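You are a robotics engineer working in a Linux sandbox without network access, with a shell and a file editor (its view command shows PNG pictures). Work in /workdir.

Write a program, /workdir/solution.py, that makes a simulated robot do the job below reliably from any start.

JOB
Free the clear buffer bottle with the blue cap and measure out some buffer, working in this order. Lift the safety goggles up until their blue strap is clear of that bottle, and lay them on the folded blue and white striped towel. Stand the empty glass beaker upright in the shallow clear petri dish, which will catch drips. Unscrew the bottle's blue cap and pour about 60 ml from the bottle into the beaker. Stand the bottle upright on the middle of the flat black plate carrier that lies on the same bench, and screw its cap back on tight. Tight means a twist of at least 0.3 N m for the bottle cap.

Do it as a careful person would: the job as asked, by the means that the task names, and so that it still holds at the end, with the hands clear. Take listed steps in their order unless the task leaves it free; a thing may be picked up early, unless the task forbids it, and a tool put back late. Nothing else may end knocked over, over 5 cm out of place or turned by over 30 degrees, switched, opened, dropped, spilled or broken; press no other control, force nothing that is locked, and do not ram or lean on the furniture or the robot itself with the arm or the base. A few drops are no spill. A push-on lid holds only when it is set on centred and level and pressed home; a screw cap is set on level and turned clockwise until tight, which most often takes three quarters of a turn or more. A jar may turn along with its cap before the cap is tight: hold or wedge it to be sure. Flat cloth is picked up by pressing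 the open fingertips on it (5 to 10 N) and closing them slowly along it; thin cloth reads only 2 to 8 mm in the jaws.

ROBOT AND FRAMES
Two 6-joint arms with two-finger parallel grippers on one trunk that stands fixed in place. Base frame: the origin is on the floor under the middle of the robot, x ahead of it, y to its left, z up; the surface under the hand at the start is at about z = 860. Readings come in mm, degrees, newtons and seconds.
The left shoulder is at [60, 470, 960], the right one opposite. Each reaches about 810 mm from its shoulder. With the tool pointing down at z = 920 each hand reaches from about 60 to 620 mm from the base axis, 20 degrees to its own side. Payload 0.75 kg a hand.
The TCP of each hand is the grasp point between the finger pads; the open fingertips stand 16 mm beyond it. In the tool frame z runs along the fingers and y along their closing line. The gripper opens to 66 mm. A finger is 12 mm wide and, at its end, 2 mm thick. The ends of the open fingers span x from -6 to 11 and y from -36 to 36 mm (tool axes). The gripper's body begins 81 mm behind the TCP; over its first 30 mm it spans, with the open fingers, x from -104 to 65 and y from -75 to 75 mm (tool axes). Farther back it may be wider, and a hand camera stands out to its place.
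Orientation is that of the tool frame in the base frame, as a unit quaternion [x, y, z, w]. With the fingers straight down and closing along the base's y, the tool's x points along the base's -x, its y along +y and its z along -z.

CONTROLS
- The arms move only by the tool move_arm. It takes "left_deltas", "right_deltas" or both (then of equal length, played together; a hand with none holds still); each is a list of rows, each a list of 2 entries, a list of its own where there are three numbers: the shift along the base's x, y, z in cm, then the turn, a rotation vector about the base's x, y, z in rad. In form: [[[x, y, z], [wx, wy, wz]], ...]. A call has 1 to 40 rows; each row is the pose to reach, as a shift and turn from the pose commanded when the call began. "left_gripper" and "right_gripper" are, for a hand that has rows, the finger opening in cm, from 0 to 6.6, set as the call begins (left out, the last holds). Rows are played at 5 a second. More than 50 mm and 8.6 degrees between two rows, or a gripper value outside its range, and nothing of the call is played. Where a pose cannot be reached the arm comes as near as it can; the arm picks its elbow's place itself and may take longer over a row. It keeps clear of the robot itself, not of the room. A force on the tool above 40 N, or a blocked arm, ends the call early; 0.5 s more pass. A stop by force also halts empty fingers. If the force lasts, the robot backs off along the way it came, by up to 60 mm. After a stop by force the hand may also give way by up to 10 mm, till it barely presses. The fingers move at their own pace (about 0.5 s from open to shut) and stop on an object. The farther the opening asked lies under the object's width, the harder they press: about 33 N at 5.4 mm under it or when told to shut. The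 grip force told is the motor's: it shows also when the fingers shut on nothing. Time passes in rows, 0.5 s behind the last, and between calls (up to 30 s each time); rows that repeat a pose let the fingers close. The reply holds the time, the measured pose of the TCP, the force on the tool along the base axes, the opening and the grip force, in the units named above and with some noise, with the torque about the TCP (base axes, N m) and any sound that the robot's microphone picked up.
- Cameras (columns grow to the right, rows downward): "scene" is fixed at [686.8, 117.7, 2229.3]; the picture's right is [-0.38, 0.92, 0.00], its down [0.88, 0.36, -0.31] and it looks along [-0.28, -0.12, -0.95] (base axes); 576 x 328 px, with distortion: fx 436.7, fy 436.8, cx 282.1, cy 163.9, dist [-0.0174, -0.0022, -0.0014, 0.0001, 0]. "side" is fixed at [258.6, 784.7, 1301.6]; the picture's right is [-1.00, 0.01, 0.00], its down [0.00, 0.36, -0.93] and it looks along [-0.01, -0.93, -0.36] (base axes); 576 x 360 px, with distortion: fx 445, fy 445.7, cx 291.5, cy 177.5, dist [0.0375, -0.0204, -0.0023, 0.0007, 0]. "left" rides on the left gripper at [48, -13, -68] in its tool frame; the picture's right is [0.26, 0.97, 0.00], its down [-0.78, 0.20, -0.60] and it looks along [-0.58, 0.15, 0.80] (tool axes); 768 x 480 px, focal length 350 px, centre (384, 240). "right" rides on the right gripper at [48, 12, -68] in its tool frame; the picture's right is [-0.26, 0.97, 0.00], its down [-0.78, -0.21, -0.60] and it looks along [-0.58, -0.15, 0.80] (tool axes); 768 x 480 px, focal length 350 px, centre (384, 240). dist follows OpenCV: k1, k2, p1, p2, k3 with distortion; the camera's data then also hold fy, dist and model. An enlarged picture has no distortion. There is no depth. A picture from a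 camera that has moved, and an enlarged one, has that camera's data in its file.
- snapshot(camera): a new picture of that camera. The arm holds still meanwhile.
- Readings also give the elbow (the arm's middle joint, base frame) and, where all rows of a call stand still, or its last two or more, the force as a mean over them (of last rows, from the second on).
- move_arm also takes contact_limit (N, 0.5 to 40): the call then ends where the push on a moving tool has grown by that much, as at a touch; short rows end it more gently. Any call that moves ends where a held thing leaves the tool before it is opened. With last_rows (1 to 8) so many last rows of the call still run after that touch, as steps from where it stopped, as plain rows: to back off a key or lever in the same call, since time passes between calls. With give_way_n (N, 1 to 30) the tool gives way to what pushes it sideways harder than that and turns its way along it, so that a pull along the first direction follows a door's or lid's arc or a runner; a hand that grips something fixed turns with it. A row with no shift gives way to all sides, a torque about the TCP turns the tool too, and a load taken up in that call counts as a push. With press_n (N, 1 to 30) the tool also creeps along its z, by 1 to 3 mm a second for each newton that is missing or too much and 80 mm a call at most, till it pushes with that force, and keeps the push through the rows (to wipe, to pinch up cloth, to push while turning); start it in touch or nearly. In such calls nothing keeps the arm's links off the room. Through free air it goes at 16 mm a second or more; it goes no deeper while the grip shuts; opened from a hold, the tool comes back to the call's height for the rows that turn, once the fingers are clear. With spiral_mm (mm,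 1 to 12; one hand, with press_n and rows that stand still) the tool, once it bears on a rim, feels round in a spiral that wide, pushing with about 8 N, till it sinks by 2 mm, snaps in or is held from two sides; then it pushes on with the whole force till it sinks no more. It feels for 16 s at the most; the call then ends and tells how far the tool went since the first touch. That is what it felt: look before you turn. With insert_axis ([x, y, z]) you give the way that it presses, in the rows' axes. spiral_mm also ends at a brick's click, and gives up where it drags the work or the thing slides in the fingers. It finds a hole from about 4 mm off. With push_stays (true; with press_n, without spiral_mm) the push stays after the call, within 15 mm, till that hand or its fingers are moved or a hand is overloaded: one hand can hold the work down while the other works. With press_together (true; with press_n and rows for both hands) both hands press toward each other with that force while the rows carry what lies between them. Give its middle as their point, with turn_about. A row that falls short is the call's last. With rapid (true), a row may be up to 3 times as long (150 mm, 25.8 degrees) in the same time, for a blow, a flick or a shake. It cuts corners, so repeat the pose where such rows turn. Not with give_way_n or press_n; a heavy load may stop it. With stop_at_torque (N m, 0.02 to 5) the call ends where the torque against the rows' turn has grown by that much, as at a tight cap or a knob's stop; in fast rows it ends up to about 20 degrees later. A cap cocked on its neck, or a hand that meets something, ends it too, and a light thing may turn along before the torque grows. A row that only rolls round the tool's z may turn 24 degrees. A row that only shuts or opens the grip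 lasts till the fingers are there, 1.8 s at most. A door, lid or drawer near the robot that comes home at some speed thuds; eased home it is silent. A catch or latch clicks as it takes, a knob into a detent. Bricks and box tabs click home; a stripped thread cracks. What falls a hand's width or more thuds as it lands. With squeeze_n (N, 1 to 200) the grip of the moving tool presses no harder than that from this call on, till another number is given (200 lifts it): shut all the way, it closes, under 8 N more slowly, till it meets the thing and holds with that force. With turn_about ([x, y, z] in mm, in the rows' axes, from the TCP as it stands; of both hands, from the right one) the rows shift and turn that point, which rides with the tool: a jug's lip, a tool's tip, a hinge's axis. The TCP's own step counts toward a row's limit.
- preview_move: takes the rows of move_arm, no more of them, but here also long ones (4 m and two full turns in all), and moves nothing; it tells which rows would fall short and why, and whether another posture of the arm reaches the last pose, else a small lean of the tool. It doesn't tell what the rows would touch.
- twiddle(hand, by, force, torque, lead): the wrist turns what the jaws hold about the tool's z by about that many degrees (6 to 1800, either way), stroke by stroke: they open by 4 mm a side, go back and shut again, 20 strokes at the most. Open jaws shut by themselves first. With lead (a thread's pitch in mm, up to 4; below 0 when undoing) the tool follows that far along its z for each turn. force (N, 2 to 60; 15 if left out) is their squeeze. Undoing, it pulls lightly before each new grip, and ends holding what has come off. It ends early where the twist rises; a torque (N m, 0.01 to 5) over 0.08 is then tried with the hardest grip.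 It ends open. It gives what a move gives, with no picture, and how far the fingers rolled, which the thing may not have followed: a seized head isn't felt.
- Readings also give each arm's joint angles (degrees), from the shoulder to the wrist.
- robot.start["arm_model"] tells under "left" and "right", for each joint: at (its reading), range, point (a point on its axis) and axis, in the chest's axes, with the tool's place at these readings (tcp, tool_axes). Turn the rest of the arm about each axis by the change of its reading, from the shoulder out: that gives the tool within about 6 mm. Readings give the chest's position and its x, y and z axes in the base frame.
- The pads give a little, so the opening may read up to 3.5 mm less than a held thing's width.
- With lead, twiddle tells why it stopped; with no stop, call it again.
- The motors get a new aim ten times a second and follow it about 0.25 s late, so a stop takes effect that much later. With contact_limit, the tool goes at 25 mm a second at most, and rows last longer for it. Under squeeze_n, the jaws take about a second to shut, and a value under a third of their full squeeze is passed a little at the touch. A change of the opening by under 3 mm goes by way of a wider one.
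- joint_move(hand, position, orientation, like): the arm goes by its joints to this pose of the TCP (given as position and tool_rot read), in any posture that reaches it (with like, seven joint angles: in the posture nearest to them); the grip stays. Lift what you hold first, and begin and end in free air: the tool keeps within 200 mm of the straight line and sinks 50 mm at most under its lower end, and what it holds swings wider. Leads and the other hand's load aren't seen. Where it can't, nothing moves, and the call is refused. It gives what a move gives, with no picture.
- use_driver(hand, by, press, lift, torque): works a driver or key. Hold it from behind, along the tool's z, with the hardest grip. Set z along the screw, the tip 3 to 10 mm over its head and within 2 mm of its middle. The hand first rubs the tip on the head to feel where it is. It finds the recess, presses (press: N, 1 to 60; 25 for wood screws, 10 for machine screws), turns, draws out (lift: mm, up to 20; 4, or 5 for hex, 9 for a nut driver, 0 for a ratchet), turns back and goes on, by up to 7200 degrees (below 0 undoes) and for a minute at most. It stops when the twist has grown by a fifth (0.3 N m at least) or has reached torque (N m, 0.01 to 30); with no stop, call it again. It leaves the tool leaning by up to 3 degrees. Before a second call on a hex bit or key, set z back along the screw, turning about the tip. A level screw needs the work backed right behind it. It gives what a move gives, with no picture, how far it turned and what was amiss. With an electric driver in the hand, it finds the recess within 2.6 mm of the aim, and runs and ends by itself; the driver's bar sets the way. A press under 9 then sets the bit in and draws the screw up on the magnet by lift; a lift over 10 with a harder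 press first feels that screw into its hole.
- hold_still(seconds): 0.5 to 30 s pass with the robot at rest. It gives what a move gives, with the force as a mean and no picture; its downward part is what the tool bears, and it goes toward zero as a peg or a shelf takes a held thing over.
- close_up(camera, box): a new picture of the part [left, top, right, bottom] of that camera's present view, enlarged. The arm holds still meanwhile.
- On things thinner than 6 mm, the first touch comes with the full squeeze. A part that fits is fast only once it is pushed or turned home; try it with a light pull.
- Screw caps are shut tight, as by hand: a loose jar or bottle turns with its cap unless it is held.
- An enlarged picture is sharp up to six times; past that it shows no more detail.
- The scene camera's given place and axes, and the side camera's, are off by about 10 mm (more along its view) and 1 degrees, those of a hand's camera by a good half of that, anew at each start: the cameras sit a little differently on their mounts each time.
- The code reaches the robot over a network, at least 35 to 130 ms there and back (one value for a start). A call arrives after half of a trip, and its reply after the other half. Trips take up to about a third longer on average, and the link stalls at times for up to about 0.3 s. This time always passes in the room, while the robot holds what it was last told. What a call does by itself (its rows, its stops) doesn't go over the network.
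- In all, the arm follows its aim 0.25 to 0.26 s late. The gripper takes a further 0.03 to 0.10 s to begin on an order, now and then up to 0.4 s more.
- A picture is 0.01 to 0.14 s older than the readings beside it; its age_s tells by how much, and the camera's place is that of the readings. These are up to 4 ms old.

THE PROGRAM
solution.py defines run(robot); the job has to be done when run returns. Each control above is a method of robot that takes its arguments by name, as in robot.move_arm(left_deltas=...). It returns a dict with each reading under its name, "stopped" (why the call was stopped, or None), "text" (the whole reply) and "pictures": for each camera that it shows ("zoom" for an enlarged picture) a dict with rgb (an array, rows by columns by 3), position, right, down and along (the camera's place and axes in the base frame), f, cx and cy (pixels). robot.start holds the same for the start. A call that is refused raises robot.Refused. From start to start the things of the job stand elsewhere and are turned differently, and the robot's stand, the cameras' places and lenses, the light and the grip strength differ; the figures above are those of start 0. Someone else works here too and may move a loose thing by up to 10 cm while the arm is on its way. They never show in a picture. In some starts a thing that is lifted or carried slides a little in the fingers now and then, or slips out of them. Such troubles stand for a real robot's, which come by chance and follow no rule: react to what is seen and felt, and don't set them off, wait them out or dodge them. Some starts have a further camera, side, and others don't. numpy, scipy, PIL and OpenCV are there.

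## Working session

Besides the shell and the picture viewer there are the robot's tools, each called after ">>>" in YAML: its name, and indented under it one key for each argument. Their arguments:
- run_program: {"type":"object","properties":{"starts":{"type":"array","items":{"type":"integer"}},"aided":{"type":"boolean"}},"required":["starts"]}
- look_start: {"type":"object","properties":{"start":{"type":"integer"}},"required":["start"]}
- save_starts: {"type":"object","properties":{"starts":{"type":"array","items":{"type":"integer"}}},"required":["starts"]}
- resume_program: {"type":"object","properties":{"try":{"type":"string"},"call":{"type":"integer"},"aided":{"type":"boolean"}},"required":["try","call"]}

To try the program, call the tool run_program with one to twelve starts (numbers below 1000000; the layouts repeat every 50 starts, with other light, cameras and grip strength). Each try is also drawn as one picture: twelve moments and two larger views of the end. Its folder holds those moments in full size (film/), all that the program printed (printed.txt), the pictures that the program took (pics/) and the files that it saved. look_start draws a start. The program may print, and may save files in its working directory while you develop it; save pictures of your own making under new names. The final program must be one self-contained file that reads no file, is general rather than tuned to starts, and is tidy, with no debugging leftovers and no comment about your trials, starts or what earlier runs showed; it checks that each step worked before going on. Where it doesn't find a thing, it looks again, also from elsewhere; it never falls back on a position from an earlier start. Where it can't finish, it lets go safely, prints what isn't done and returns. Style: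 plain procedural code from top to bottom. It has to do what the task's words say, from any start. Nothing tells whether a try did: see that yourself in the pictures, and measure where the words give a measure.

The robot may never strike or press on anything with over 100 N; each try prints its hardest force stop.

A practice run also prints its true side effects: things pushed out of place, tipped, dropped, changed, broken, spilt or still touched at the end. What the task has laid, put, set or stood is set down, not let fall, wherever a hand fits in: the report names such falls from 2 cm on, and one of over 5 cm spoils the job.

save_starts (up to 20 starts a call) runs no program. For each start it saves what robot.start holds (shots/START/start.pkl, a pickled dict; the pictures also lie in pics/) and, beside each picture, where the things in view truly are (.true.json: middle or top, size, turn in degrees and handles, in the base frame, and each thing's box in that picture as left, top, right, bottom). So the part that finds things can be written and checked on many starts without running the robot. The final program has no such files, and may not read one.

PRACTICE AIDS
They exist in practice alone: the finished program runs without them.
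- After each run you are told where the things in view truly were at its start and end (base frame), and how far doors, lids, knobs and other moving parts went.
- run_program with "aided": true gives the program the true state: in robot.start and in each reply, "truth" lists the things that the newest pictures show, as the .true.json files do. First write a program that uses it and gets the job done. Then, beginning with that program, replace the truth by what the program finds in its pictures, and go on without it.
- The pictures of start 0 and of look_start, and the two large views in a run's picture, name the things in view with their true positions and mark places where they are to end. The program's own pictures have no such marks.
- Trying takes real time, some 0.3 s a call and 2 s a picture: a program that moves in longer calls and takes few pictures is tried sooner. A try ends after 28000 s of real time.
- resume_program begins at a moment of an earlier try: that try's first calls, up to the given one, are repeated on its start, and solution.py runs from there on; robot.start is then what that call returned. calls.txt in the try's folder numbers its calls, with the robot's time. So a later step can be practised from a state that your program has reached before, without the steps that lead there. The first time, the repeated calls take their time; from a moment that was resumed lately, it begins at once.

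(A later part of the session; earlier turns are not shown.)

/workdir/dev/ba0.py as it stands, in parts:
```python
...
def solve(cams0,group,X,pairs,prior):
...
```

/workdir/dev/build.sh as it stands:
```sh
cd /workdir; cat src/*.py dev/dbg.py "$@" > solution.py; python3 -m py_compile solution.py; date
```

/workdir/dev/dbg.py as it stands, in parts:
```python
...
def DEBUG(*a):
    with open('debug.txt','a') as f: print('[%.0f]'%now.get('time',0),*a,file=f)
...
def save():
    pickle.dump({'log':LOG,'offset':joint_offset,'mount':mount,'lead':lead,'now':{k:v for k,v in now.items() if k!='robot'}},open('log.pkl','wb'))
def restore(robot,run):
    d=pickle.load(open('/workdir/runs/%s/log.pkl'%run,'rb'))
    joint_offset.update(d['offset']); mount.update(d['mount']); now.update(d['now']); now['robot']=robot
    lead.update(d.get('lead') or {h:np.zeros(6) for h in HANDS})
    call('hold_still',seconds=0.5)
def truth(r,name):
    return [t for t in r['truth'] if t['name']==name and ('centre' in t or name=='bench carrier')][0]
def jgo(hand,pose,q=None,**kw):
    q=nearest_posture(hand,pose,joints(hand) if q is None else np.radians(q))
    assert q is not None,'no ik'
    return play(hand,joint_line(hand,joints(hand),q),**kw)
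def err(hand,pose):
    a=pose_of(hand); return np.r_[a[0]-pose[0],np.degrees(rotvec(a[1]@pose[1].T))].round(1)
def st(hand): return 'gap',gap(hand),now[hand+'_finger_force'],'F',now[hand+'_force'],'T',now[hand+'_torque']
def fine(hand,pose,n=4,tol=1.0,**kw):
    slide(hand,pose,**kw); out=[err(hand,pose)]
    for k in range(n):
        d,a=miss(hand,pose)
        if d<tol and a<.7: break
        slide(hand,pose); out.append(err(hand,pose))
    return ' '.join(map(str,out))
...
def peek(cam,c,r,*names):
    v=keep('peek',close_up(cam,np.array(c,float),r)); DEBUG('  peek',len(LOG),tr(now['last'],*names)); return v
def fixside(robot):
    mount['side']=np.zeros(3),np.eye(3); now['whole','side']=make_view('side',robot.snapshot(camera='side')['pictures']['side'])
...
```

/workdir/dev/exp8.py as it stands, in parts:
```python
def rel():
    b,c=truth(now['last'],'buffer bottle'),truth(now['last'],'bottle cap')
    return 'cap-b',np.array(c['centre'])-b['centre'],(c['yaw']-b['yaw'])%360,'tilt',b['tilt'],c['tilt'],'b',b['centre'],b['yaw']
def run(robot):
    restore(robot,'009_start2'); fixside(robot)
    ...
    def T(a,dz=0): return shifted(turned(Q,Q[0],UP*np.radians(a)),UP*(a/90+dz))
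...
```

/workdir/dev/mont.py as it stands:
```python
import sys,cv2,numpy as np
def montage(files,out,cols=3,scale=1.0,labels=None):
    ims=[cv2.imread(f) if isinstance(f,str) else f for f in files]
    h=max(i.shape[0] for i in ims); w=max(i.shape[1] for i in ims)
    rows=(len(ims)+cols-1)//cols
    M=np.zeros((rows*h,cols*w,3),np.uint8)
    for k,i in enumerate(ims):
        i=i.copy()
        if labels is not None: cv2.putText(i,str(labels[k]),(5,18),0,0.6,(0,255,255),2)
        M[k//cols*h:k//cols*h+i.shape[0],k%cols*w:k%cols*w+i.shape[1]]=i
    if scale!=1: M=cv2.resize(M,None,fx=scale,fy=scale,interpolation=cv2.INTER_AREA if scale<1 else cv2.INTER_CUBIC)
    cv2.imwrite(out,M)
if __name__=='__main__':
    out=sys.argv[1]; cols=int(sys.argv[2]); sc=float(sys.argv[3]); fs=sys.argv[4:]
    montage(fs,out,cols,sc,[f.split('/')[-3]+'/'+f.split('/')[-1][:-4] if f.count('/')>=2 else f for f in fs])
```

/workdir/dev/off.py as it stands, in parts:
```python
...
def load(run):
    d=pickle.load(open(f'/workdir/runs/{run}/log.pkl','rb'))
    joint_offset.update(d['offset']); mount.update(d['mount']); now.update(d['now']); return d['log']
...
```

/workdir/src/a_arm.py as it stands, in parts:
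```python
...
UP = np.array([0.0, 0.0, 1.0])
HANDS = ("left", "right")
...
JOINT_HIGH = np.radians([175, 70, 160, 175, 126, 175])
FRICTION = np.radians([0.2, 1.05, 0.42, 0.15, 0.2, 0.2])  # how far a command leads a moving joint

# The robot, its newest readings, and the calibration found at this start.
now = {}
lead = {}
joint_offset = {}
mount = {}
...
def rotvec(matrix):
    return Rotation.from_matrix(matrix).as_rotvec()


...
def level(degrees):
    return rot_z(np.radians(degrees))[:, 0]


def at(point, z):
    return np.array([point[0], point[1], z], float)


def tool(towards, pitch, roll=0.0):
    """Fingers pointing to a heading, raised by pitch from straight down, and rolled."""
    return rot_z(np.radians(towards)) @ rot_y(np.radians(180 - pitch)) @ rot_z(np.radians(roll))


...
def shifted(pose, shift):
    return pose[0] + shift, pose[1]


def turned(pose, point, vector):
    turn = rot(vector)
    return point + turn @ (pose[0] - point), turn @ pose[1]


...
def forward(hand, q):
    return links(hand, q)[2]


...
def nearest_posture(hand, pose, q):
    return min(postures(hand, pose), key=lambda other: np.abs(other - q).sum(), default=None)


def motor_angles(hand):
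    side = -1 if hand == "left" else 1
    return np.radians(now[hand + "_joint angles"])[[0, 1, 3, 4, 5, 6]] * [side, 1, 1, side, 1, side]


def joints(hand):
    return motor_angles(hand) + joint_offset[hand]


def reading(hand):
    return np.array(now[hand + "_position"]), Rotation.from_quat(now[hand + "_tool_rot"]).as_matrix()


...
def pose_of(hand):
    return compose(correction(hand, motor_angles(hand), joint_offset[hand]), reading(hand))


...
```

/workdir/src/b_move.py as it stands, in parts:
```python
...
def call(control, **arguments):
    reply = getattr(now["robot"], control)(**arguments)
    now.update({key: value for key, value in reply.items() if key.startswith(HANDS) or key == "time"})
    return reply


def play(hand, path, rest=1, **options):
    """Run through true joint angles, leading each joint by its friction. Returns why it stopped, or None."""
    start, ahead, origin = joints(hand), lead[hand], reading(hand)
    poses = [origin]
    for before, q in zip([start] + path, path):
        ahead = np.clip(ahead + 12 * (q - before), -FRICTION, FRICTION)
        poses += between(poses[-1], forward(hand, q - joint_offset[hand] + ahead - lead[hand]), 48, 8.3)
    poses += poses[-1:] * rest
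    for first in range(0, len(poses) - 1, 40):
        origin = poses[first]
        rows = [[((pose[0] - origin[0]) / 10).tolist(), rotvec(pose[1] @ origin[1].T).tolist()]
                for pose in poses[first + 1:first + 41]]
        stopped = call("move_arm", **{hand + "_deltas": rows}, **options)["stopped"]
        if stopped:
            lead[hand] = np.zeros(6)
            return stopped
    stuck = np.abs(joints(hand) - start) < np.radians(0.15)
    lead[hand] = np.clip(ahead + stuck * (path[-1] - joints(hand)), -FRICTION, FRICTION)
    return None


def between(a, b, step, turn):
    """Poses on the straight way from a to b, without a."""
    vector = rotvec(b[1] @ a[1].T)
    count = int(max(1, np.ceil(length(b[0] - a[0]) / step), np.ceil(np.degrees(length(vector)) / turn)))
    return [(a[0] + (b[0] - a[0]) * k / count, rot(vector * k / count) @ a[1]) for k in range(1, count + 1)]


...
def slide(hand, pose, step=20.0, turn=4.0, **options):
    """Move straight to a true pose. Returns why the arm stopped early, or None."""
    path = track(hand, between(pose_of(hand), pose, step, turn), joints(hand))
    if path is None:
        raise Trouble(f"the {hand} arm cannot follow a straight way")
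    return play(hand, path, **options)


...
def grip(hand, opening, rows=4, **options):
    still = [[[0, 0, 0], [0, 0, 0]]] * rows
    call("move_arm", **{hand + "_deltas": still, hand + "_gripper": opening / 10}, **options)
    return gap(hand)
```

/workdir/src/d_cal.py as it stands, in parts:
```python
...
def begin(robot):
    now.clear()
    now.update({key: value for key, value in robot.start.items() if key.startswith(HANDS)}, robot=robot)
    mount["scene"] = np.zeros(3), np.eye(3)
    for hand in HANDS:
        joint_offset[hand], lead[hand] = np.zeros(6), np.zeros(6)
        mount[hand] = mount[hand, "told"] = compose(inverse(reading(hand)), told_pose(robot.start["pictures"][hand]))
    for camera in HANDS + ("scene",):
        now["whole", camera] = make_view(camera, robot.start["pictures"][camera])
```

```bash
cd /workdir; cat runs/012_start2/debug.txt; python3 dev/mont.py pics/m.png 2 1 $(ls runs/012_start2/pics/*.png | tail -n 2)
```

```text
[198] 30 [ 0.  -1.6  1.8  0.3  1.4 -0.3] ('gap', 40.4, 33.0, 'F', [-6.1, -9.7, -21.1], 'T', [0.37, -0.36, -0.1]) ('cap-b', array([ 1.,  2., 69.]), 30.0, 'tilt', 2, 2, 'b', [298.0, -45.0, 937.0], -104.0)
[200] 90 [-0.5 -2.4  5.5  0.3  3.   0.4] ('gap', 40.4, 32.8, 'F', [-13.5, -20.9, -22.7], 'T', [0.25, -0.44, -0.11]) ('cap-b', array([ 1.,  0., 70.]), 90.0, 'tilt', 0, 0, 'b', [295.0, -47.0, 941.0], -104.0)
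[203] 150 [-0.3 -1.   5.6  0.   2.9 -0.1] ('gap', 40.4, 33.3, 'F', [-7.4, -11.7, -14.0], 'T', [-0.1, -0.05, -0.08]) ('cap-b', array([ 2., -2., 71.]), 150.0, 'tilt', 2, 2, 'b', [296.0, -47.0, 941.0], -104.0)
[204]    pull [ 0.   1.8  2.9 -0.5  0.7  0.3] ('gap', 40.4, 33.4, 'F', [9.8, 15.1, 1.3], 'T', [-0.26, 0.71, 0.01]) ('cap-b', array([ 0.,  0., 71.]), 150.0, 'tilt', 1, 1, 'b', [299.0, -46.0, 938.0], -104.0)
[207] 180 [-2.   1.5 -0.3  0.7  1.1  0. ] ('gap', 40.4, 32.8, 'F', [5.2, 15.2, -4.4], 'T', [0.43, -0.44, -0.13]) ('cap-b', array([ 1., -1., 71.]), 180.0, 'tilt', 1, 1, 'b', [297.0, -46.0, 935.0], -104.0)
[208]    pull [-2.6  1.   5.8  0.3  0.7  0.2] ('gap', 40.4, 33.2, 'F', [-14.0, -18.4, -24.4], 'T', [0.69, -0.07, 0.03]) ('cap-b', array([ 1., -1., 71.]), 180.0, 'tilt', 1, 1, 'b', [297.0, -47.0, 941.0], -104.0)
[211] 210 [-1.3  0.8 -0.2  0.6  0.7  0.3] ('gap', 40.4, 33.3, 'F', [3.1, 19.3, 2.9], 'T', [-0.5, 0.15, -0.06]) ('cap-b', array([ 2., -2., 72.]), 210.0, 'tilt', 2, 2, 'b', [299.0, -45.0, 935.0], -104.0)
[213]    pull [-1.2  0.6  1.2  0.1  0.6  0.3] ('gap', 40.4, 33.2, 'F', [-15.0, -17.6, -17.5], 'T', [0.76, 0.02, 0.11]) ('cap-b', array([ 2., -2., 72.]), 210.0, 'tilt', 2, 2, 'b', [299.0, -46.0, 936.0], -104.0)
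[216] 240 [ 0.5  0.4  0.3  0.5  1.1 -0.1] ('gap', 40.4, 33.0, 'F', [6.5, 24.0, -1.7], 'T', [-0.09, -0.13, -0.09]) ('cap-b', array([ 3., -2., 72.]), 239.0, 'tilt', 3, 3, 'b', [301.0, -45.0, 935.0], -103.0)
[217]    pull [0.4 0.  2.8 0.3 0.4 0. ] ('gap', 40.4, 32.8, 'F', [-7.9, -5.2, -21.8], 'T', [0.9, -0.04, -0.06]) ('cap-b', array([ 3., -2., 72.]), 239.0, 'tilt', 3, 3, 'b', [301.0, -45.0, 938.0], -103.0)
[220] 270 [ 1.1 -0.8  1.8  0.9  0.5 -0.1] ('gap', 40.4, 33.4, 'F', [6.4, 17.8, -5.2], 'T', [0.38, -0.21, -0.1]) ('cap-b', array([ 4., -2., 72.]), 269.0, 'tilt', 3, 3, 'b', [302.0, -44.0, 937.0], -103.0)
[221]    pull [-0.1 -0.8  3.9  0.1  0.7  0.1] ('gap', 40.4, 33.3, 'F', [-12.3, -16.6, -16.5], 'T', [1.07, 0.09, 0.01]) ('cap-b', array([ 3., -1., 73.]), 269.0, 'tilt', 3, 3, 'b', [301.0, -45.0, 938.0], -103.0)
[224] 300 [ 2.  -2.7  6.2  1.2  0.5  0. ] ('gap', 40.4, 33.4, 'F', [6.2, 14.7, 3.0], 'T', [-0.33, 0.13, -0.06]) ('cap-b', array([ 5., -1., 79.]), 299.0, 'tilt', 2, 3, 'b', [301.0, -44.0, 935.0], -103.0)
[225]    pull [ 1.8 -2.1  8.   0.  -0.3 -0.2] ('gap', 40.4, 32.5, 'F', [-13.0, -21.3, -8.0], 'T', [0.35, -0.08, 0.06]) ('cap-b', array([ 5., -1., 81.]), 299.0, 'tilt', 2, 2, 'b', [301.0, -44.0, 935.0], -103.0)
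[228] 320 [ 1.1 -0.  -0.5  0.1  0.3 -4.1] ('gap', 39.8, 30.9, 'F', [-0.6, 2.2, -0.6], 'T', [-0.31, 0.22, -1.09]) ('cap-b', array([ 2.,  1., 72.]), 303.0, 'tilt', 2, 2, 'b', [301.0, -44.0, 935.0], -103.0)
[230]    pull [ 1.   1.2  9.5  0.3 -0.2  4.1] ('gap', 39.8, 30.8, 'F', [4.3, 8.4, -1.0], 'T', [-0.17, 0.04, -0.03]) ('cap-b', array([ 3.,  2., 83.]), 310.0, 'tilt', 1, 1, 'b', [300.0, -44.0, 934.0], -103.0)
[233] [ 0.2  0.2 13.3 -1.3  0.7  0.1] ('gap', 39.8, 30.6, 'F', [-11.2, -19.3, -9.7], 'T', [0.41, -0.21, -0.07]) ('cap-b', array([ 2.,  1., 87.]), 307.0, 'tilt', 1, 3, 'b', [300.0, -44.0, 934.0], -104.0)
[233]   peek 1 [('buffer bottle', [300.0, -44.0, 934.0], -104.0, 1, [860.0, 1009.0]), ('bottle cap', [302.0, -43.0, 1021.0], -157.0, 3, [1012.0, 1030.0])]
```

View /workdir/pics/m.png

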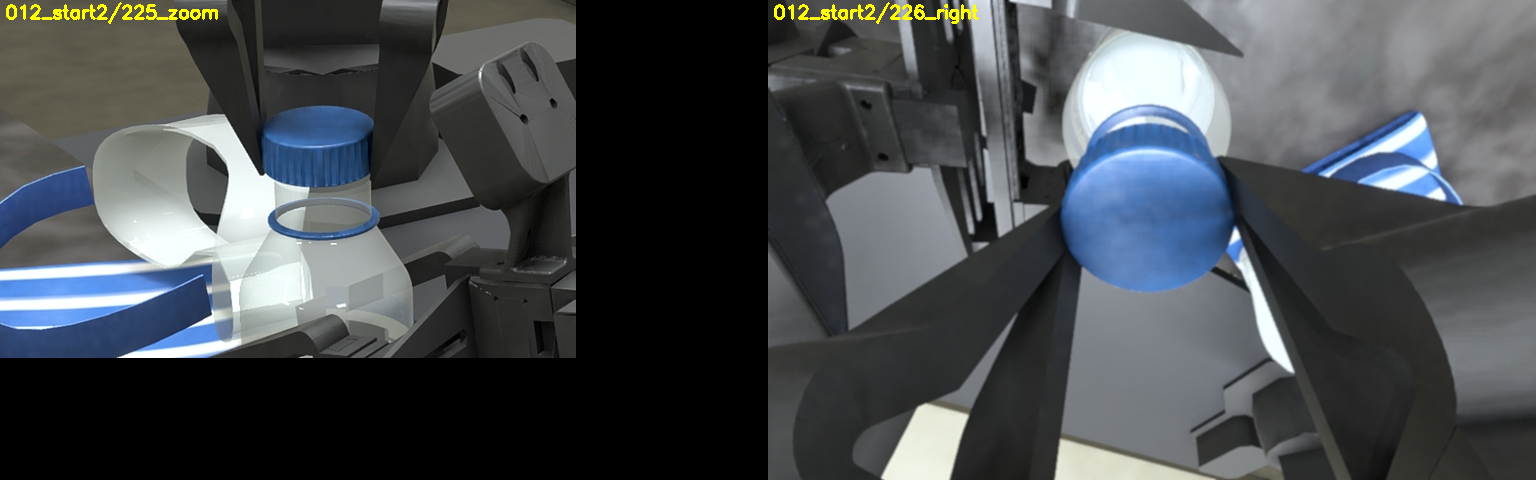

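```bash
cd /workdir; python3 - <<'EOF'
s=open('src/a_arm.py').read()
s=s.replace('''# how far a command leads a moving joint
''','''# how far a command leads a moving joint
SAG = np.radians([0, 0.5, 0.6, 0, 0, 0])
''')
s=s.replace("lead = {}\n","aim = {}\nlead = {}\n")
open('src/a_arm.py','w').write(s)
s=open('src/b_move.py').read()
a=s.index('def play'); b=s.index('def between')
s=s[:a]+'''def forget_aim(hand):
    aim[hand], lead[hand] = motor_angles(hand) - SAG, np.zeros(6)


def play(hand, path, rest=1, **options):
    """Run through true joint angles, leading each joint by its friction. Returns why it stopped, or None."""
    start, ahead = joints(hand), lead[hand]
    bias = aim[hand] - start - ahead
    poses = [forward(hand, aim[hand])]
    for before, q in zip([start] + path, path):
        ahead = np.clip(ahead + 12 * (q - before), -FRICTION, FRICTION)
        poses += between(poses[-1], forward(hand, q + bias + ahead), 48, 8.3)
    poses += poses[-1:] * rest
    for first in range(0, len(poses) - 1, 40):
        origin = poses[first]
        rows = [[((pose[0] - origin[0]) / 10).tolist(), rotvec(pose[1] @ origin[1].T).tolist()]
                for pose in poses[first + 1:first + 41]]
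        stopped = call("move_arm", **{hand + "_deltas": rows}, **options)["stopped"]
        if stopped:
            forget_aim(hand)
            return stopped
    aim[hand] = path[-1] + bias + ahead
    stuck = np.abs(joints(hand) - start) < np.radians(0.15)
    lead[hand] = np.clip(ahead + stuck * (path[-1] - joints(hand)), -FRICTION, FRICTION)
    return None


'''+s[b:]
open('src/b_move.py','w').write(s)
s=open('src/d_cal.py').read()
s=s.replace("joint_offset[hand], lead[hand] = np.zeros(6), np.zeros(6)","joint_offset[hand], lead[hand], aim[hand] = np.zeros(6), np.zeros(6), motor_angles(hand)")
open('src/d_cal.py','w').write(s)
s=open('dev/dbg.py').read()
s=s.replace("'lead':lead,","'lead':lead,'aim':aim,").replace("def restore(robot,run):","def restore(robot,run,exact=True):")
s=s.replace("    lead.update(d.get('lead') or {h:np.zeros(6) for h in HANDS})\n","")
s=s.replace("    call('hold_still',seconds=0.5)\n","    call('hold_still',seconds=0.5)\n    for h in HANDS: forget_aim(h)\n    if exact and 'aim' in d: aim.update(d['aim']); lead.update(d['lead'])\n")
s+='''def rel():
    b,c=truth(now['last'],'buffer bottle'),truth(now['last'],'bottle cap')
    return 'cap-b %s %d tilt %d %d b %s %d'%(np.array(c['centre'])-b['centre'],(c['yaw']-b['yaw'])%360,b['tilt'],c['tilt'],b['centre'],b['yaw'])
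'''
open('dev/dbg.py','w').write(s)
EOF
tail -1 runs/012_start2/calls.txt
cat > dev/exp9.py <<'EOF'
def run(robot):
    restore(robot,'012_start2'); fixside(robot)
    g='right'; h='left'
    grip(h,66,rows=4); DEBUG(rel())
    b=np.array(truth(now['last'],'buffer bottle')['centre']); c=np.array(truth(now['last'],'bottle cap')['centre'])
    Q=pose_of(g); Q=(Q[0]+at(b-c,8),tool(60,0,-160)); DEBUG(fine(g,Q),rel(),np.degrees(joints(g)))
    for k in range(2):
        c=np.array(truth(now['last'],'bottle cap')['centre']); Q=(pose_of(g)[0]+at(b-c,-8),Q[1]); slide(g,Q,step=3); DEBUG(err(g,Q),st(g),rel())
    for k in range(6):
        c=np.array(truth(now['last'],'bottle cap')['centre']); Q=(pose_of(g)[0]+at(b-c,-5),Q[1]); slide(g,Q,step=3); DEBUG(err(g,Q),st(g),rel())
    peek('side',[300,-50,1010],50,'buffer bottle','bottle cap')
    Q=(pose_of(g)[0],Q[1]); a=0
    for d in[30,60,60,60,20]+[8]*10:
        a+=d; T=turned(Q,Q[0],-UP*np.radians(a)); T=(at(T[0],pose_of(g)[0][2]-d/90),T[1])
        slide(g,T,turn=7); DEBUG(a,err(g,T),st(g),rel())
    peek('side',[300,-50,1010],50,'buffer bottle','bottle cap')
    save()
EOF
sh dev/build.sh dev/exp9.py
```

```text
193 233.4 s snapshot
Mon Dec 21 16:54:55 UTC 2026
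```

>>> resume_program:
  try: "012_start2"
  call: 193
  aided: true

```text
start 2: the program ran to its end; ended at 274 s after 33 calls; force stops 0; side effects: buffer is still touched; buffer/cap is still touched; picture: runs/013_start2/film.png
truly, at the start (base frame, mm): safety goggles middle [365.0, 50.0, 897.0], turned -90.0 degrees; blotting towel top [285.0, -250.0, 876.0], turned -109.0 degrees; lab beaker middle [292.0, 248.0, 907.0], turned -101.0 degrees; petri dish top [429.0, 298.0, 864.0], turned 71.0 degrees; buffer bottle middle [375.0, 50.0, 934.0], turned -90.0 degrees; bench carrier top [555.0, -46.0, 884.0], turned -68.0 degrees; bottle cap middle [375.0, 50.0, 1003.0], turned -90.0 degrees; petri dish middle [429.0, 298.0, 867.0], turned 71.0 degrees; blotting towel middle [285.0, -250.0, 868.0], turned -109.0 degrees; teaching block middle [550.0, -610.0, 877.0], turned -82.0 degrees; plate lid middle [570.0, 170.0, 872.0], turned -6.0 degrees; microplate middle [570.0, 170.0, 867.0], turned -6.0 degrees; bench plate reader open key middle [671.0, -278.0, 1042.0], slid to -0.0 (shut 0.0, open 3.0); plate nest middle [570.0, 360.0, 872.0], turned -90.0 degrees
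truly, at the end (base frame, mm): safety goggles middle [284.0, -247.0, 914.0], turned -96.0 degrees; blotting towel top [285.0, -250.0, 876.0], turned -109.0 degrees; lab beaker middle [293.0, 249.0, 907.0], turned -101.0 degrees; petri dish top [429.0, 298.0, 864.0], turned 71.0 degrees; buffer bottle middle [293.0, -44.0, 935.0], turned -164.0 degrees; bench carrier top [555.0, -46.0, 884.0], turned -68.0 degrees; bottle cap middle [294.0, -42.0, 1004.0], turned -117.0 degrees; blotting towel middle [285.0, -250.0, 868.0], turned -109.0 degrees; plate carrier middle [560.0, -44.0, 875.0], turned -68.0 degrees; plate lid middle [570.0, 170.0, 872.0], turned -6.0 degrees; microplate middle [570.0, 170.0, 867.0], turned -6.0 degrees; petri dish middle [429.0, 298.0, 867.0], turned 71.0 degrees; bench plate reader read key middle [671.0, -284.0, 945.0], slid to -0.0 (shut 0.0, open 3.0); bench plate reader open key middle [671.0, -278.0, 1042.0], slid to -0.0 (shut 0.0, open 3.0)
truly, parts that move: bench plate reader open key slides from 0 (shut) to 3 (open) mm: -0 at the start, -0 to -0 on the way, -0 at the end; bench plate reader read key slides from 0 (shut) to 3 (open) mm: -0 at the start, -0 to -0 on the way, -0 at the end
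```

```bash
cd /workdir; cat runs/013_start2/debug.txt; python3 dev/mont.py pics/m.png 2 1 $(ls runs/013_start2/pics/*.png | tail -n 2)
```

```text
[237] cap-b [ 4.  1. 88.] 307 tilt 0 2 b [298.0, -44.0, 934.0] -104
[242] [ 2.   0.4 -8.9 -1.2  0.5  0.6] [-1.1 -0.5  0.4 -0.1  0.2 -0.1] [-1.  -0.4  0.5  0.   0.2 -0.1] [ 1.6  0.   3.4  0.5 -0.1 -0.1] [-1.6 -1.3 -1.8 -0.5  0.  -0. ] cap-b [-1. -1. 94.] 297 tilt 0 1 b [298.0, -44.0, 934.0] -104 [  61.19   25.92   58.11   -0.18   96.32 -158.86]
[243] [ 0.4 -0.8  0.6  0.  -0.2 -0.2] ('gap', 39.8, 31.0, 'F', [8.4, 17.2, 2.5], 'T', [-0.24, 0.03, -0.02]) cap-b [ 0. -1. 87.] 297 tilt 0 1 b [298.0, -44.0, 934.0] -104
[245] [-0.3  0.1  3.   0.3  0.  -0.2] ('gap', 39.8, 31.0, 'F', [3.8, 6.1, 5.1], 'T', [-0.3, 0.27, 0.0]) cap-b [ 0.  0. 82.] 297 tilt 0 1 b [298.0, -44.0, 934.0] -104
[246] [ 0.2 -0.6  2.2 -0.1 -0.2 -0.1] ('gap', 39.8, 30.9, 'F', [2.4, 2.5, 6.8], 'T', [-0.32, 0.25, -0.03]) cap-b [ 1.  0. 79.] 297 tilt 0 1 b [298.0, -44.0, 934.0] -104
[247] [-0.5 -0.2 -0.9 -0.1  0.1 -0.1] ('gap', 39.8, 30.6, 'F', [12.2, 22.0, 5.6], 'T', [-0.42, 0.11, 0.01]) cap-b [ 1. -1. 73.] 297 tilt 1 1 b [296.0, -44.0, 934.0] -104
[248] [-0.4 -0.3  4.8  0.2 -0.1 -0.1] ('gap', 39.8, 29.9, 'F', [6.1, 10.6, 16.0], 'T', [-0.74, 0.26, 0.0]) cap-b [ 1.  0. 73.] 297 tilt 1 1 b [296.0, -44.0, 934.0] -104
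[249] [-0.8  0.2  4.9  0.5 -0.4  0. ] ('gap', 39.8, 30.0, 'F', [5.7, 12.1, 21.6], 'T', [-0.81, 0.17, -0.09]) cap-b [ 2.  0. 73.] 297 tilt 1 1 b [296.0, -44.0, 934.0] -104
[251] [ 0.1 -0.   5.   0.4 -0.4 -0.1] ('gap', 39.8, 30.8, 'F', [0.5, 2.2, 17.4], 'T', [-0.63, -0.13, -0.06]) cap-b [ 2.  0. 73.] 297 tilt 1 1 b [296.0, -44.0, 934.0] -104
[252] [ 0.   0.   4.9  0.6 -0.4 -0.1] ('gap', 39.8, 30.6, 'F', [0.9, 4.7, 22.3], 'T', [-0.67, -0.22, -0.05]) cap-b [ 2.  0. 73.] 297 tilt 1 1 b [296.0, -44.0, 934.0] -104
[252]   peek 1 [('buffer bottle', [296.0, -44.0, 934.0], -104.0, 1, [860.0, 1009.0]), ('bottle cap', [298.0, -44.0, 1007.0], -167.0, 1, [998.0, 1015.0])]
[254] 30 [1.  0.8 0.5 0.5 0.2 0.3] ('gap', 39.8, 30.9, 'F', [-9.1, -14.7, 7.7], 'T', [0.11, -0.48, 0.08]) cap-b [ 1. -1. 72.] 270 tilt 2 2 b [298.0, -43.0, 935.0] -107
[256] 90 [-2.1  1.1 -0.2  0.6 -0.1  0.3] ('gap', 39.8, 31.1, 'F', [9.1, 17.4, 23.9], 'T', [-0.34, -0.04, 0.12]) cap-b [-1. -2. 71.] 211 tilt 2 2 b [296.0, -44.0, 935.0] -108
[259] 150 [ 2.3 -1.2  0.1  0.3 -0.1 -0.3] ('gap', 39.8, 30.8, 'F', [2.9, 4.9, 17.9], 'T', [-0.39, 0.35, 0.15]) cap-b [-2.  0. 71.] 165 tilt 1 2 b [299.0, -49.0, 935.0] -122
[261] 210 [ 1.8 -1.2  0.3 -0.2 -0.8 -0.3] ('gap', 39.8, 30.7, 'F', [0.0, -5.7, 11.5], 'T', [0.12, -0.01, 0.03]) cap-b [-2.  2. 70.] 110 tilt 2 2 b [297.0, -49.0, 935.0] -127
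[263] 230 [ 1.7 -1.8 -0.  -0.5 -0.5 -0.2] ('gap', 39.8, 31.3, 'F', [-5.2, -14.2, 5.9], 'T', [0.35, -0.48, 0.04]) cap-b [-2.  2. 70.] 93 tilt 2 2 b [296.0, -49.0, 935.0] -130
[264] 238 [ 1.9 -1.7 -0.  -0.4 -0.3 -0.2] ('gap', 39.8, 30.4, 'F', [6.8, 5.0, 19.4], 'T', [-0.73, -0.09, 0.09]) cap-b [-1.  2. 70.] 87 tilt 2 2 b [296.0, -49.0, 935.0] -132
[265] 246 [ 0.3 -1.8  0.2 -0.1  0.2 -0.1] ('gap', 39.8, 30.8, 'F', [12.5, 13.5, 17.6], 'T', [-0.49, -0.27, 0.1]) cap-b [-2.  2. 70.] 80 tilt 2 2 b [295.0, -48.0, 935.0] -133
[266] 254 [-1.3  0.3  0.   0.1  0.2 -0. ] ('gap', 39.8, 31.0, 'F', [-2.0, -8.1, 4.9], 'T', [-0.61, 0.05, 0.08]) cap-b [-1.  2. 70.] 72 tilt 2 2 b [293.0, -46.0, 935.0] -133
[267] 262 [-1.2  0.8 -0.1 -0.1  0.3  0.4] ('gap', 39.8, 30.4, 'F', [-7.4, -15.5, 4.6], 'T', [0.32, -0.18, 0.03]) cap-b [-1.  2. 70.] 66 tilt 2 2 b [293.0, -45.0, 935.0] -135
[268] 270 [-1.3  0.3  0.1 -0.   0.2 -0.3] ('gap', 39.8, 30.8, 'F', [8.4, 14.4, 11.6], 'T', [0.01, 0.11, 0.07]) cap-b [-1.  2. 70.] 58 tilt 2 2 b [293.0, -45.0, 935.0] -135
[270] 278 [-1.1  0.1 -0.  -0.1  0.1  0.1] ('gap', 39.8, 30.5, 'F', [10.7, 16.3, 13.2], 'T', [-0.09, 0.37, 0.15]) cap-b [ 0.  3. 70.] 51 tilt 2 2 b [293.0, -46.0, 935.0] -136
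[271] 286 [-1.1 -0.1  0.1 -0.1  0.   0.1] ('gap', 39.8, 30.9, 'F', [7.9, 14.7, 12.4], 'T', [0.06, 0.31, 0.19]) cap-b [ 0.  3. 69.] 47 tilt 2 2 b [293.0, -46.0, 935.0] -140
[272] 294 [-0.6 -0.7 -0.  -0.   0.3 -0.1] ('gap', 39.8, 30.6, 'F', [4.0, 8.5, 8.5], 'T', [-0.33, 0.21, 0.1]) cap-b [ 0.  2. 69.] 47 tilt 2 2 b [294.0, -46.0, 935.0] -148
[273] 302 [-1.7  0.7 -0.2 -0.1  0.   0.2] ('gap', 39.8, 31.0, 'F', [-3.1, -6.4, -0.8], 'T', [-0.11, 0.04, 0.09]) cap-b [ 1.  2. 69.] 46 tilt 2 2 b [293.0, -44.0, 935.0] -155
[274] 310 [-1.5  0.9  0.   0.2  0.4 -0.4] ('gap', 39.8, 30.9, 'F', [-2.1, -1.6, 1.3], 'T', [0.36, -0.08, 0.07]) cap-b [ 1.  2. 69.] 47 tilt 2 2 b [293.0, -44.0, 935.0] -164
[274]   peek 2 [('buffer bottle', [293.0, -44.0, 935.0], -164.0, 2, [859.0, 1010.0]), ('bottle cap', [294.0, -42.0, 1004.0], -117.0, 2, [996.0, 1013.0])]
```

View /workdir/pics/m.png

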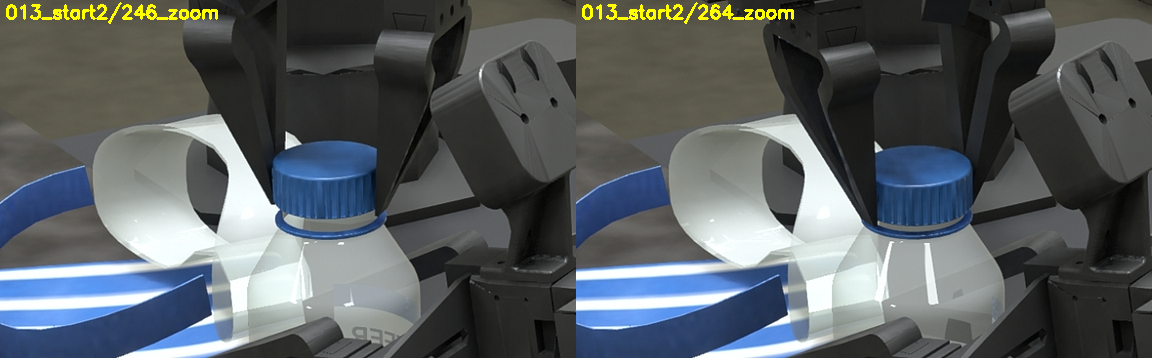

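```bash
cd /workdir; cat > dev/fr2.py <<'EOF'
from dev.off import *
def jac(h,q):
    p,R=forward(h,q); J=np.zeros((6,6))
    for i in range(6):
        d=np.zeros(6); d[i]=1e-5; p2,R2=forward(h,q+d); J[:3,i]=(p2-p)/1e-5/1000; J[3:,i]=rotvec(R2@R.T)/1e-5
    return J
G=[]
for run in['008_start2','008_start13']:
    D=dict(load(run))['D']
    for h,tag,qa,r,t in D:
        now.update(r); q=motor_angles(h); q2=nearest_posture(h,reading(h),q)
        if tag=='big': G.append([])
        if tag in('small','hold'): G[-1].append((jac(h,q),(q2-qa+ (q-qa))/2,np.r_[r[h+'_force'],r[h+'_torque']]))
G=[g for g in G if len(g)>5]
def res(x):
    K=x[:6]; out=[]
    for g in G:
        R=[]
        for J,e,w in g:
            S=np.array([1,1,1,x[7],x[7],x[7]]); A=(J*S[:,None]).T
            m=S*np.linalg.solve(A.T@A+x[6]**2*np.eye(6),A.T@(K*e))
            R.append((w-m)/[3,3,3,.1,.1,.1])
        R=np.array(R); out.append((R-R.mean(0)).ravel())
    return np.concatenate(out)
r=least_squares(res,[43,265,227,10,37,10,.02,.1]); print(r.x,np.sqrt(np.mean(r.fun**2)), np.sqrt(np.mean(res(np.r_[np.zeros(6),1,1])**2)))
for g in G[:2]:
    for J,e,w in g: print(np.degrees(e).round(2),w,(J[:3,:3].T@w[:3]).round(2),(J[3:].T@w[3:]).round(2))
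EOF
python3 -m dev.fr2
```

```text
[153.46 138.39 495.09  47.41 486.1   58.31   0.19  -0.07] 1.284448463158291 1.77014371784573
[-0.27 -0.32  0.4   0.32  0.11  0.3 ] [-3.8  -4.4   0.   -0.2   0.4  -0.05] [-0.37 -0.65  1.03] [-0.05  0.43  0.43  0.1   0.43  0.07]
[-0.09 -0.64  0.35  0.04 -0.22  0.21] [ 1.4   0.    7.5  -0.19  0.38 -0.05] [-0.38 -3.03 -2.69] [-0.05  0.41  0.41  0.1   0.41  0.06]
[-0.15 -0.5   0.38  0.15 -0.34  0.24] [ 3.1   0.7   6.5  -0.22  0.37 -0.04] [-0.63 -2.45 -2.68] [-0.04  0.42  0.42  0.08  0.42  0.04]
[-0.28 -0.49  0.27  0.18 -0.06  0.18] [ 1.7   0.7   6.6  -0.2   0.36 -0.05] [-0.25 -2.61 -2.51] [-0.05  0.4   0.4   0.09  0.4   0.05]
[-0.09 -0.64  0.42  0.04 -0.16  0.27] [ 2.1   0.3   6.6  -0.19  0.36 -0.06] [-0.49 -2.63 -2.51] [-0.06  0.39  0.39  0.1   0.4   0.06]
[-0.18 -0.46  0.15  0.22  0.02  0.08] [ 1.2   1.1   6.5  -0.26  0.34 -0.07] [ 0.01 -2.61 -2.45] [-0.07  0.43  0.43  0.04  0.43  0.05]
[-0.11 -0.64  0.38  0.15 -0.35  0.41] [ 1.9   0.8   7.1  -0.25  0.35 -0.08] [-0.29 -2.86 -2.71] [-0.08  0.43  0.43  0.06  0.43  0.06]
[ 0.05  0.09  0.82  0.14 -0.33 -0.46] [-9.3  -8.   -6.8   0.25 -0.37  0.03] [0.1  1.93 4.78] [ 0.03 -0.44 -0.44 -0.07 -0.44 -0.02]
[ 0.35  0.59  1.03 -0.16 -0.49 -0.15] [-5.6  -4.5  -8.6   0.21 -0.35  0.06] [0.16 3.07 4.27] [ 0.06 -0.4  -0.4  -0.09 -0.4  -0.05]
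[ 0.23  1.09  0.9  -0.01 -0.3  -0.24] [-4.5  -2.6  -8.4   0.29 -0.27  0.07] [0.44 3.13 3.75] [ 0.07 -0.39 -0.39  0.03 -0.4  -0.05]
[ 0.12  1.58  0.79  0.11 -0.39 -0.54] [-1.4   0.1  -8.7   0.25 -0.38  0.04] [0.42 3.6  3.01] [ 0.04 -0.45 -0.45 -0.07 -0.45 -0.04]
[ 0.31  1.63  1.03 -0.05 -0.64 -0.27] [ 0.8   1.5  -8.4   0.19 -0.39  0.03] [0.26 3.69 2.4 ] [ 0.03 -0.42 -0.42 -0.12 -0.42 -0.04]
[ 0.37  1.62  1.06 -0.2  -0.54 -0.02] [ 1.    1.4  -8.2   0.24 -0.36  0.02] [0.17 3.62 2.34] [ 0.02 -0.43 -0.43 -0.05 -0.43 -0.02]
[ 0.33  1.67  0.93 -0.29 -0.42 -0.04] [ 1.1   2.8  -8.4   0.23 -0.37  0.06] [0.6  3.81 2.25] [ 0.06 -0.43 -0.43 -0.06 -0.43 -0.07]
[ 0.08  1.47  0.84  0.14 -0.48  0.  ] [ 2.6   2.9  -5.7   0.11 -0.28 -0.05] [0.38 2.75 1.24] [-0.05 -0.29 -0.29 -0.07 -0.29  0.05]
[ 0.    1.42  0.87  0.19 -0.54 -0.02] [ 2.7   3.   -5.2   0.12 -0.24 -0.02] [0.39 2.57 1.05] [-0.02 -0.27 -0.27 -0.04 -0.27  0.02]
[ 0.5   0.38  0.66 -1.08 -0.27  0.69] [-3.2  -0.9  -1.   -0.23  0.11  0.05] [0.96 0.16 0.87] [ 0.05  0.24  0.24 -0.09  0.24 -0.08]
[ 0.53  0.9   0.83 -1.11 -0.21  0.87] [-5.8  -5.5  -7.9   0.23 -0.29 -0.04] [0.19 3.34 4.72] [-0.04 -0.37 -0.37 -0.04 -0.37 -0.03]
[ 0.41  1.38  0.87 -0.99 -0.22  0.59] [-3.6  -3.3  -8.8   0.16 -0.35 -0.03] [0.14 4.27 4.66] [-0.03 -0.36 -0.36 -0.13 -0.36 -0.1 ]
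[ 0.56  1.87  1.24 -1.25 -0.71  0.97] [ 0.5   1.1  -8.5   0.25 -0.18 -0.04] [0.24 4.96 3.68] [-0.04 -0.3  -0.3   0.06 -0.31  0.05]
[ 0.42  2.07  0.97 -0.84 -0.53  0.43] [ 0.4   2.6  -9.9   0.19 -0.38 -0.09] [0.88 5.9  4.2 ] [-0.09 -0.41 -0.41 -0.12 -0.42 -0.07]
[ 0.55  1.98  1.05 -1.01 -0.47  0.86] [ 0.3   2.   -9.5   0.19 -0.38 -0.02] [0.68 5.59 4.11] [-0.02 -0.41 -0.41 -0.12 -0.41 -0.11]
[ 0.57  2.1   0.74 -1.36 -0.21  0.93] [ 1.2   1.9  -7.9   0.19 -0.35 -0.03] [0.3  4.8  3.33] [-0.03 -0.39 -0.39 -0.09 -0.39 -0.09]
[ 0.09  1.61  0.14 -0.91  0.21  1.01] [ 7.    5.1  -0.9   0.06  0.05  0.03] [-0.68  1.96 -0.61] [ 0.03 -0.   -0.    0.08  0.    0.04]
[ 0.21  1.06  0.27 -1.24 -0.04  1.42] [10.8   8.9   6.1  -0.23  0.43  0.  ] [-0.69 -1.12 -4.47] [-0.    0.47  0.47  0.12  0.47  0.14]
[ 0.28  0.6   0.13 -1.16  0.07  1.33] [ 6.9   5.5   6.9  -0.35  0.25 -0.02] [-0.56 -2.44 -4.23] [-0.02  0.42  0.42 -0.08  0.42 -0.02]
[ 0.2   0.1  -0.17 -1.19  0.39  1.69] [ 0.7  -0.4   5.4  -0.16  0.3   0.  ] [-0.44 -3.   -2.49] [0.   0.33 0.33 0.09 0.33 0.1 ]
[ 0.1  -0.14  0.14 -0.86  0.01  1.16] [-1.8  -3.    3.4   0.09  0.05  0.01] [-0.46 -2.44 -1.1 ] [ 0.01 -0.03 -0.03  0.1  -0.03  0.07]
[ 0.11 -0.23  0.26 -0.91 -0.2   1.29] [ 1.9   1.    7.6  -0.21  0.41  0.04] [-0.38 -3.98 -3.73] [0.04 0.44 0.44 0.14 0.44 0.11]
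[ 0.11 -0.15  0.07 -0.69 -0.08  0.93] [ 1.7   1.2   6.6  -0.15  0.31  0.01] [-0.23 -3.44 -3.28] [0.01 0.32 0.32 0.11 0.32 0.1 ]
[ 0.43  0.9   0.14 -0.7   0.05  0.19] [ 7.1   6.9   6.7  -0.36  0.24  0.06] [-0.08 -2.35 -4.39] [ 0.06  0.42  0.42 -0.1   0.43 -0.08]
[ 0.37  0.89  0.21 -0.69  0.03  0.17] [ 6.6   5.9   5.2  -0.38  0.25  0.08] [-0.27 -1.65 -3.56] [ 0.08  0.44  0.44 -0.11  0.45 -0.1 ]
```

```bash
cd /workdir; tail -1 runs/013_start2/calls.txt; python3 - <<'EOF'
import json,numpy as np
R=[]
for s in range(40):
    T=json.load(open(f'/workdir/shots/{s}/pics/000_scene.true.json'))['things']+json.load(open(f'/workdir/shots/{s}/pics/000_side.true.json'))['things']
    c=[t for t in T if t['name']=='bench carrier']
    if c: p=c[0]['top']; R.append((round(np.hypot(p[0]-60,p[1]-470)),round(np.hypot(p[0]-60,p[1]+470)),s,p[:2]))
for r in sorted(R): print(r,end='; ')
EOF
cat > dev/exp10.py <<'EOF'
def run(robot):
    restore(robot,'013_start2'); fixside(robot)
    g='right'; h='left'
    grip(g,56); Q=pose_of(g); slide(g,shifted(Q,50*UP)); jgo(g,(np.array([280,-200,1100.]),tool(50,0)),[50,0,90,0,90,0]); DEBUG(rel())
    P=pose_of(h); b=np.array(truth(now['last'],'buffer bottle')['centre'])
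    slide(h,shifted(P,70*UP),step=8); DEBUG(rel()); slide(h,shifted(P,90*UP-90*level(-65))); DEBUG(rel())
    jgo(h,(np.array([300,400,1160.]),tool(0,0)),[0,0,90,0,90,0])
    c=np.array(truth(now['last'],'bottle cap')['centre'])
    Q=(at(c,1012),tool(60,0,-60)); jgo(g,shifted(Q,50*UP)); fine(g,shifted(Q,30*UP)); DEBUG(fine(g,Q,step=5))
    grip(g,0,rows=6); DEBUG(err(g,Q),st(g),rel())
    for n in(10,15,20,25,30):
        r=call('move_arm',right_deltas=[[[0,0,0],[0,0,0]]]*15+[[[0,0,0],[0,0,-np.radians(2*k+2)]] for k in range(8)],press_n=n,insert_axis=[0,0,-1],push_stays=True)
        DEBUG(n,err(g,Q),st(g),rel())
    DEBUG(r['text'])
    save()
EOF
sh dev/build.sh dev/exp10.py
```

```text
226 274.4 s close_up
(706, 683, 34, [571.0, -17.0]); (708, 703, 1, [586.0, -4.0]); (715, 652, 2, [555.0, -46.0]); (716, 668, 11, [567.0, -35.0]); (733, 668, 23, [578.0, -49.0]); (738, 669, 6, [582.0, -52.0]); (741, 603, 32, [535.0, -99.0]); (741, 648, 38, [569.0, -69.0]); (749, 587, 12, [527.0, -115.0]); (759, 550, 24, [504.0, -145.0]); (766, 620, 17, [563.0, -108.0]); (767, 635, 3, [575.0, -98.0]); (768, 575, 39, [529.0, -138.0]); (769, 586, 18, [539.0, -132.0]); (769, 626, 0, [569.0, -106.0]); (774, 615, 33, [564.0, -118.0]); (787, 692, 30, [628.0, -75.0]); (794, 609, 8, [570.0, -138.0]); (799, 560, 19, [535.0, -173.0]); (802, 584, 27, [555.0, -161.0]); (812, 570, 29, [550.0, -178.0]); (814, 654, 20, [616.0, -125.0]); (823, 564, 31, [550.0, -191.0]); (825, 624, 36, [599.0, -155.0]); (836, 532, 14, [530.0, -221.0]); (836, 606, 15, [590.0, -176.0]); (845, 505, 7, [512.0, -244.0]); (853, 513, 16, [522.0, -247.0]); (861, 600, 13, [597.0, -203.0]); (862, 599, 5, [597.0, -204.0]); (864, 544, 9, [553.0, -239.0]); (865, 565, 25, [571.0, -228.0]); (874, 609, 26, [610.0, -209.0]); (880, 559,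 10, [572.0, -246.0]); (891, 622, 4, [628.0, -216.0]); (894, 551, 21, [571.0, -264.0]); (928, 527, 37, [562.0, -310.0]); (941, 629, 35, [653.0, -260.0]); (945, 612, 28, [640.0, -276.0]); (950, 557, 22, [595.0, -315.0]); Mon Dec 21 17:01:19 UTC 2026
```

>>> resume_program:
  try: "013_start2"
  call: 226
  aided: true

```text
start 2: the program ran to its end; ended at 326 s after 25 calls; force stops 2, the hardest at 40 N; side effects: buffer/cap is still touched; picture: runs/014_start2/film.png
truly, at the start (base frame, mm): safety goggles middle [365.0, 50.0, 897.0], turned -90.0 degrees; blotting towel top [285.0, -250.0, 876.0], turned -109.0 degrees; lab beaker middle [292.0, 248.0, 907.0], turned -101.0 degrees; petri dish top [429.0, 298.0, 864.0], turned 71.0 degrees; buffer bottle middle [375.0, 50.0, 934.0], turned -90.0 degrees; bench carrier top [555.0, -46.0, 884.0], turned -68.0 degrees; bottle cap middle [375.0, 50.0, 1003.0], turned -90.0 degrees; petri dish middle [429.0, 298.0, 867.0], turned 71.0 degrees; blotting towel middle [285.0, -250.0, 868.0], turned -109.0 degrees; teaching block middle [550.0, -610.0, 877.0], turned -82.0 degrees; plate lid middle [570.0, 170.0, 872.0], turned -6.0 degrees; microplate middle [570.0, 170.0, 867.0], turned -6.0 degrees; bench plate reader open key middle [671.0, -278.0, 1042.0], slid to -0.0 (shut 0.0, open 3.0); plate nest middle [570.0, 360.0, 872.0], turned -90.0 degrees
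truly, at the end (base frame, mm): safety goggles middle [284.0, -247.0, 914.0], turned -96.0 degrees; blotting towel top [285.0, -250.0, 876.0], turned -109.0 degrees; lab beaker middle [293.0, 249.0, 907.0], turned -101.0 degrees; petri dish top [429.0, 298.0, 864.0], turned 71.0 degrees; buffer bottle middle [297.0, -41.0, 935.0], turned 151.0 degrees; bench carrier top [555.0, -46.0, 884.0], turned -68.0 degrees; bottle cap middle [297.0, -39.0, 1004.0], turned -164.0 degrees; blotting towel middle [285.0, -250.0, 868.0], turned -109.0 degrees; plate lid middle [570.0, 170.0, 872.0], turned -6.0 degrees; plate carrier middle [560.0, -44.0, 875.0], turned -68.0 degrees; petri dish middle [429.0, 298.0, 867.0], turned 71.0 degrees; microplate middle [570.0, 170.0, 867.0], turned -6.0 degrees; plate nest middle [570.0, 360.0, 872.0], turned -90.0 degrees; bench plate reader open key middle [671.0, -278.0, 1042.0], slid to -0.0 (shut 0.0, open 3.0)
truly, parts that move: bench plate reader open key slides from 0 (shut) to 3 (open) mm: -0 at the start, -0 to -0 on the way, -0 at the end; bench plate reader read key slides from 0 (shut) to 3 (open) mm: -0 at the start, -0 to -0 on the way, -0 at the end
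```

```bash
cd /workdir; cat runs/014_start2/debug.txt; tail -12 runs/014_start2/calls.txt
```

```text
[283] cap-b [ 1.  2. 69.] 47 tilt 1 1 b [294.0, -46.0, 935.0] -165
[286] cap-b [ 0.  0. 70.] 47 tilt 0 0 b [295.0, -46.0, 934.0] -164
[288] cap-b [ 0.  0. 70.] 47 tilt 0 0 b [295.0, -46.0, 934.0] -164
[303] [ 0.4 -0.7  1.2 -0.1 -0.2  0.1] [-1.5  0.  -0.7  0.1  0.3  0.1] [ 0.7 -0.5  2.7  0.2 -0.1 -0.1] [-0.5 -1.1 -1.2 -0.2 -0.1 -0.1] [-0.2  0.2  2.2  0.2 -0.1 -0.1]
[305] [ 0.2 -0.1  2.5  0.2 -0.1 -0.2] ('gap', 39.8, 33.1, 'F', [-7.3, -13.5, -0.8], 'T', [0.28, -0.17, -0.02]) cap-b [ 1.  0. 69.] 47 tilt 1 1 b [296.0, -45.0, 935.0] -164
[310] 10 [  0.5   0.3   1.7   2.2  -1.  -15.1] ('gap', 39.8, 33.1, 'F', [4.7, 8.2, 21.5], 'T', [-0.76, 0.8, 0.21]) cap-b [ 0.  0. 70.] 47 tilt 0 1 b [298.0, -44.0, 934.0] -179
[315] 15 [  0.4   0.1   1.3   2.6  -1.7 -31. ] ('gap', 39.9, 33.4, 'F', [4.1, 6.0, 23.6], 'T', [-0.63, 0.92, 0.24]) cap-b [ 0.  1. 70.] 46 tilt 0 1 b [298.0, -45.0, 934.0] 166
[320] 20 [ -1.    1.2   1.1   3.8  -2.4 -47.1] ('gap', 40.2, 32.7, 'F', [-1.6, -2.4, 23.4], 'T', [-0.26, 0.79, 0.27]) cap-b [ 0.  0. 70.] 45 tilt 0 0 b [297.0, -43.0, 934.0] 151
[323] STOP move_arm stopped in row 10 (right hand): the force on the tool passed its limit at 40 N (the readings are from after the stop); the commanded pose is now the measured one
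[323] 25 [ -1.1   1.2   1.1   4.3  -2.6 -47.5] ('gap', 40.2, 33.2, 'F', [-3.6, -6.5, -0.5], 'T', [0.37, -0.21, -0.02]) cap-b [ 0.  0. 70.] 45 tilt 0 0 b [297.0, -43.0, 934.0] 151
[326] STOP move_arm stopped in row 11 (right hand): the force on the tool passed its limit at 40 N (the readings are from after the stop); the commanded pose is now the measured one
[326] 30 [ -0.5   4.6   1.3   9.2  -2.5 -47.2] ('gap', 40.4, 33.1, 'F', [-7.3, -15.1, -2.8], 'T', [0.47, -0.19, 0.01]) cap-b [ 0.  2. 69.] 45 tilt 2 2 b [297.0, -41.0, 935.0] 151
[326] time: 325.6
left_position: [346.1, 69.8, 1043.0]
left_tool_rot: [0.369, 0.764, -0.254, 0.465]
left_force: [-1.1, 3.0, -2.7]
left_torque: [-0.25, -0.17, -0.04]
left_finger_gap: 66.0
left_finger_force: 0.0
left_joint angles: [54.5, -3.1, 0.0, 119.2, -8.0, 0.0, 10.8]
left_elbow: [86.8, 431.4, 1262.7]
right_position: [294.2, -37.5, 1013.9]
right_tool_rot: [-0.555, 0.827, 0.042, 0.083]
right_force: [-7.3, -15.1, -2.8]
right_torque: [0.47, -0.19, 0.01]
right_finger_gap: 40.4
right_finger_force: 33.1
right_joint angles: [61.7, 19.2, 0.0, 73.4, -0.3, 76.7, -6.1]
right_elbow: [131.7, -333.0, 1224.8]
right joints allow a turn about the tool's z of: [180.0, -170.0]
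chest position: [0.1, 0.1, 960.1]
chest axes: [[1.0, 0.0, 0.0], [0.0, 1.0, 0.0], [0.0, 0.0, 1.0]]
stops so far: 2, the hardest at 40 N
stopped in row 11 (right hand): the force on the tool passed its limit at 40 N (the readings are from after the stop); the commanded pose is now the measured one
240 297.0 s move_arm
241 299.2 s move_arm
242 300.1 s move_arm
243 301.1 s move_arm
244 302.1 s move_arm
245 303.0 s move_arm
246 305.0 s move_arm
247 310.1 s move_arm
248 315.3 s move_arm
249 320.5 s move_arm
250 322.9 s move_arm
251 325.6 s move_arm
```

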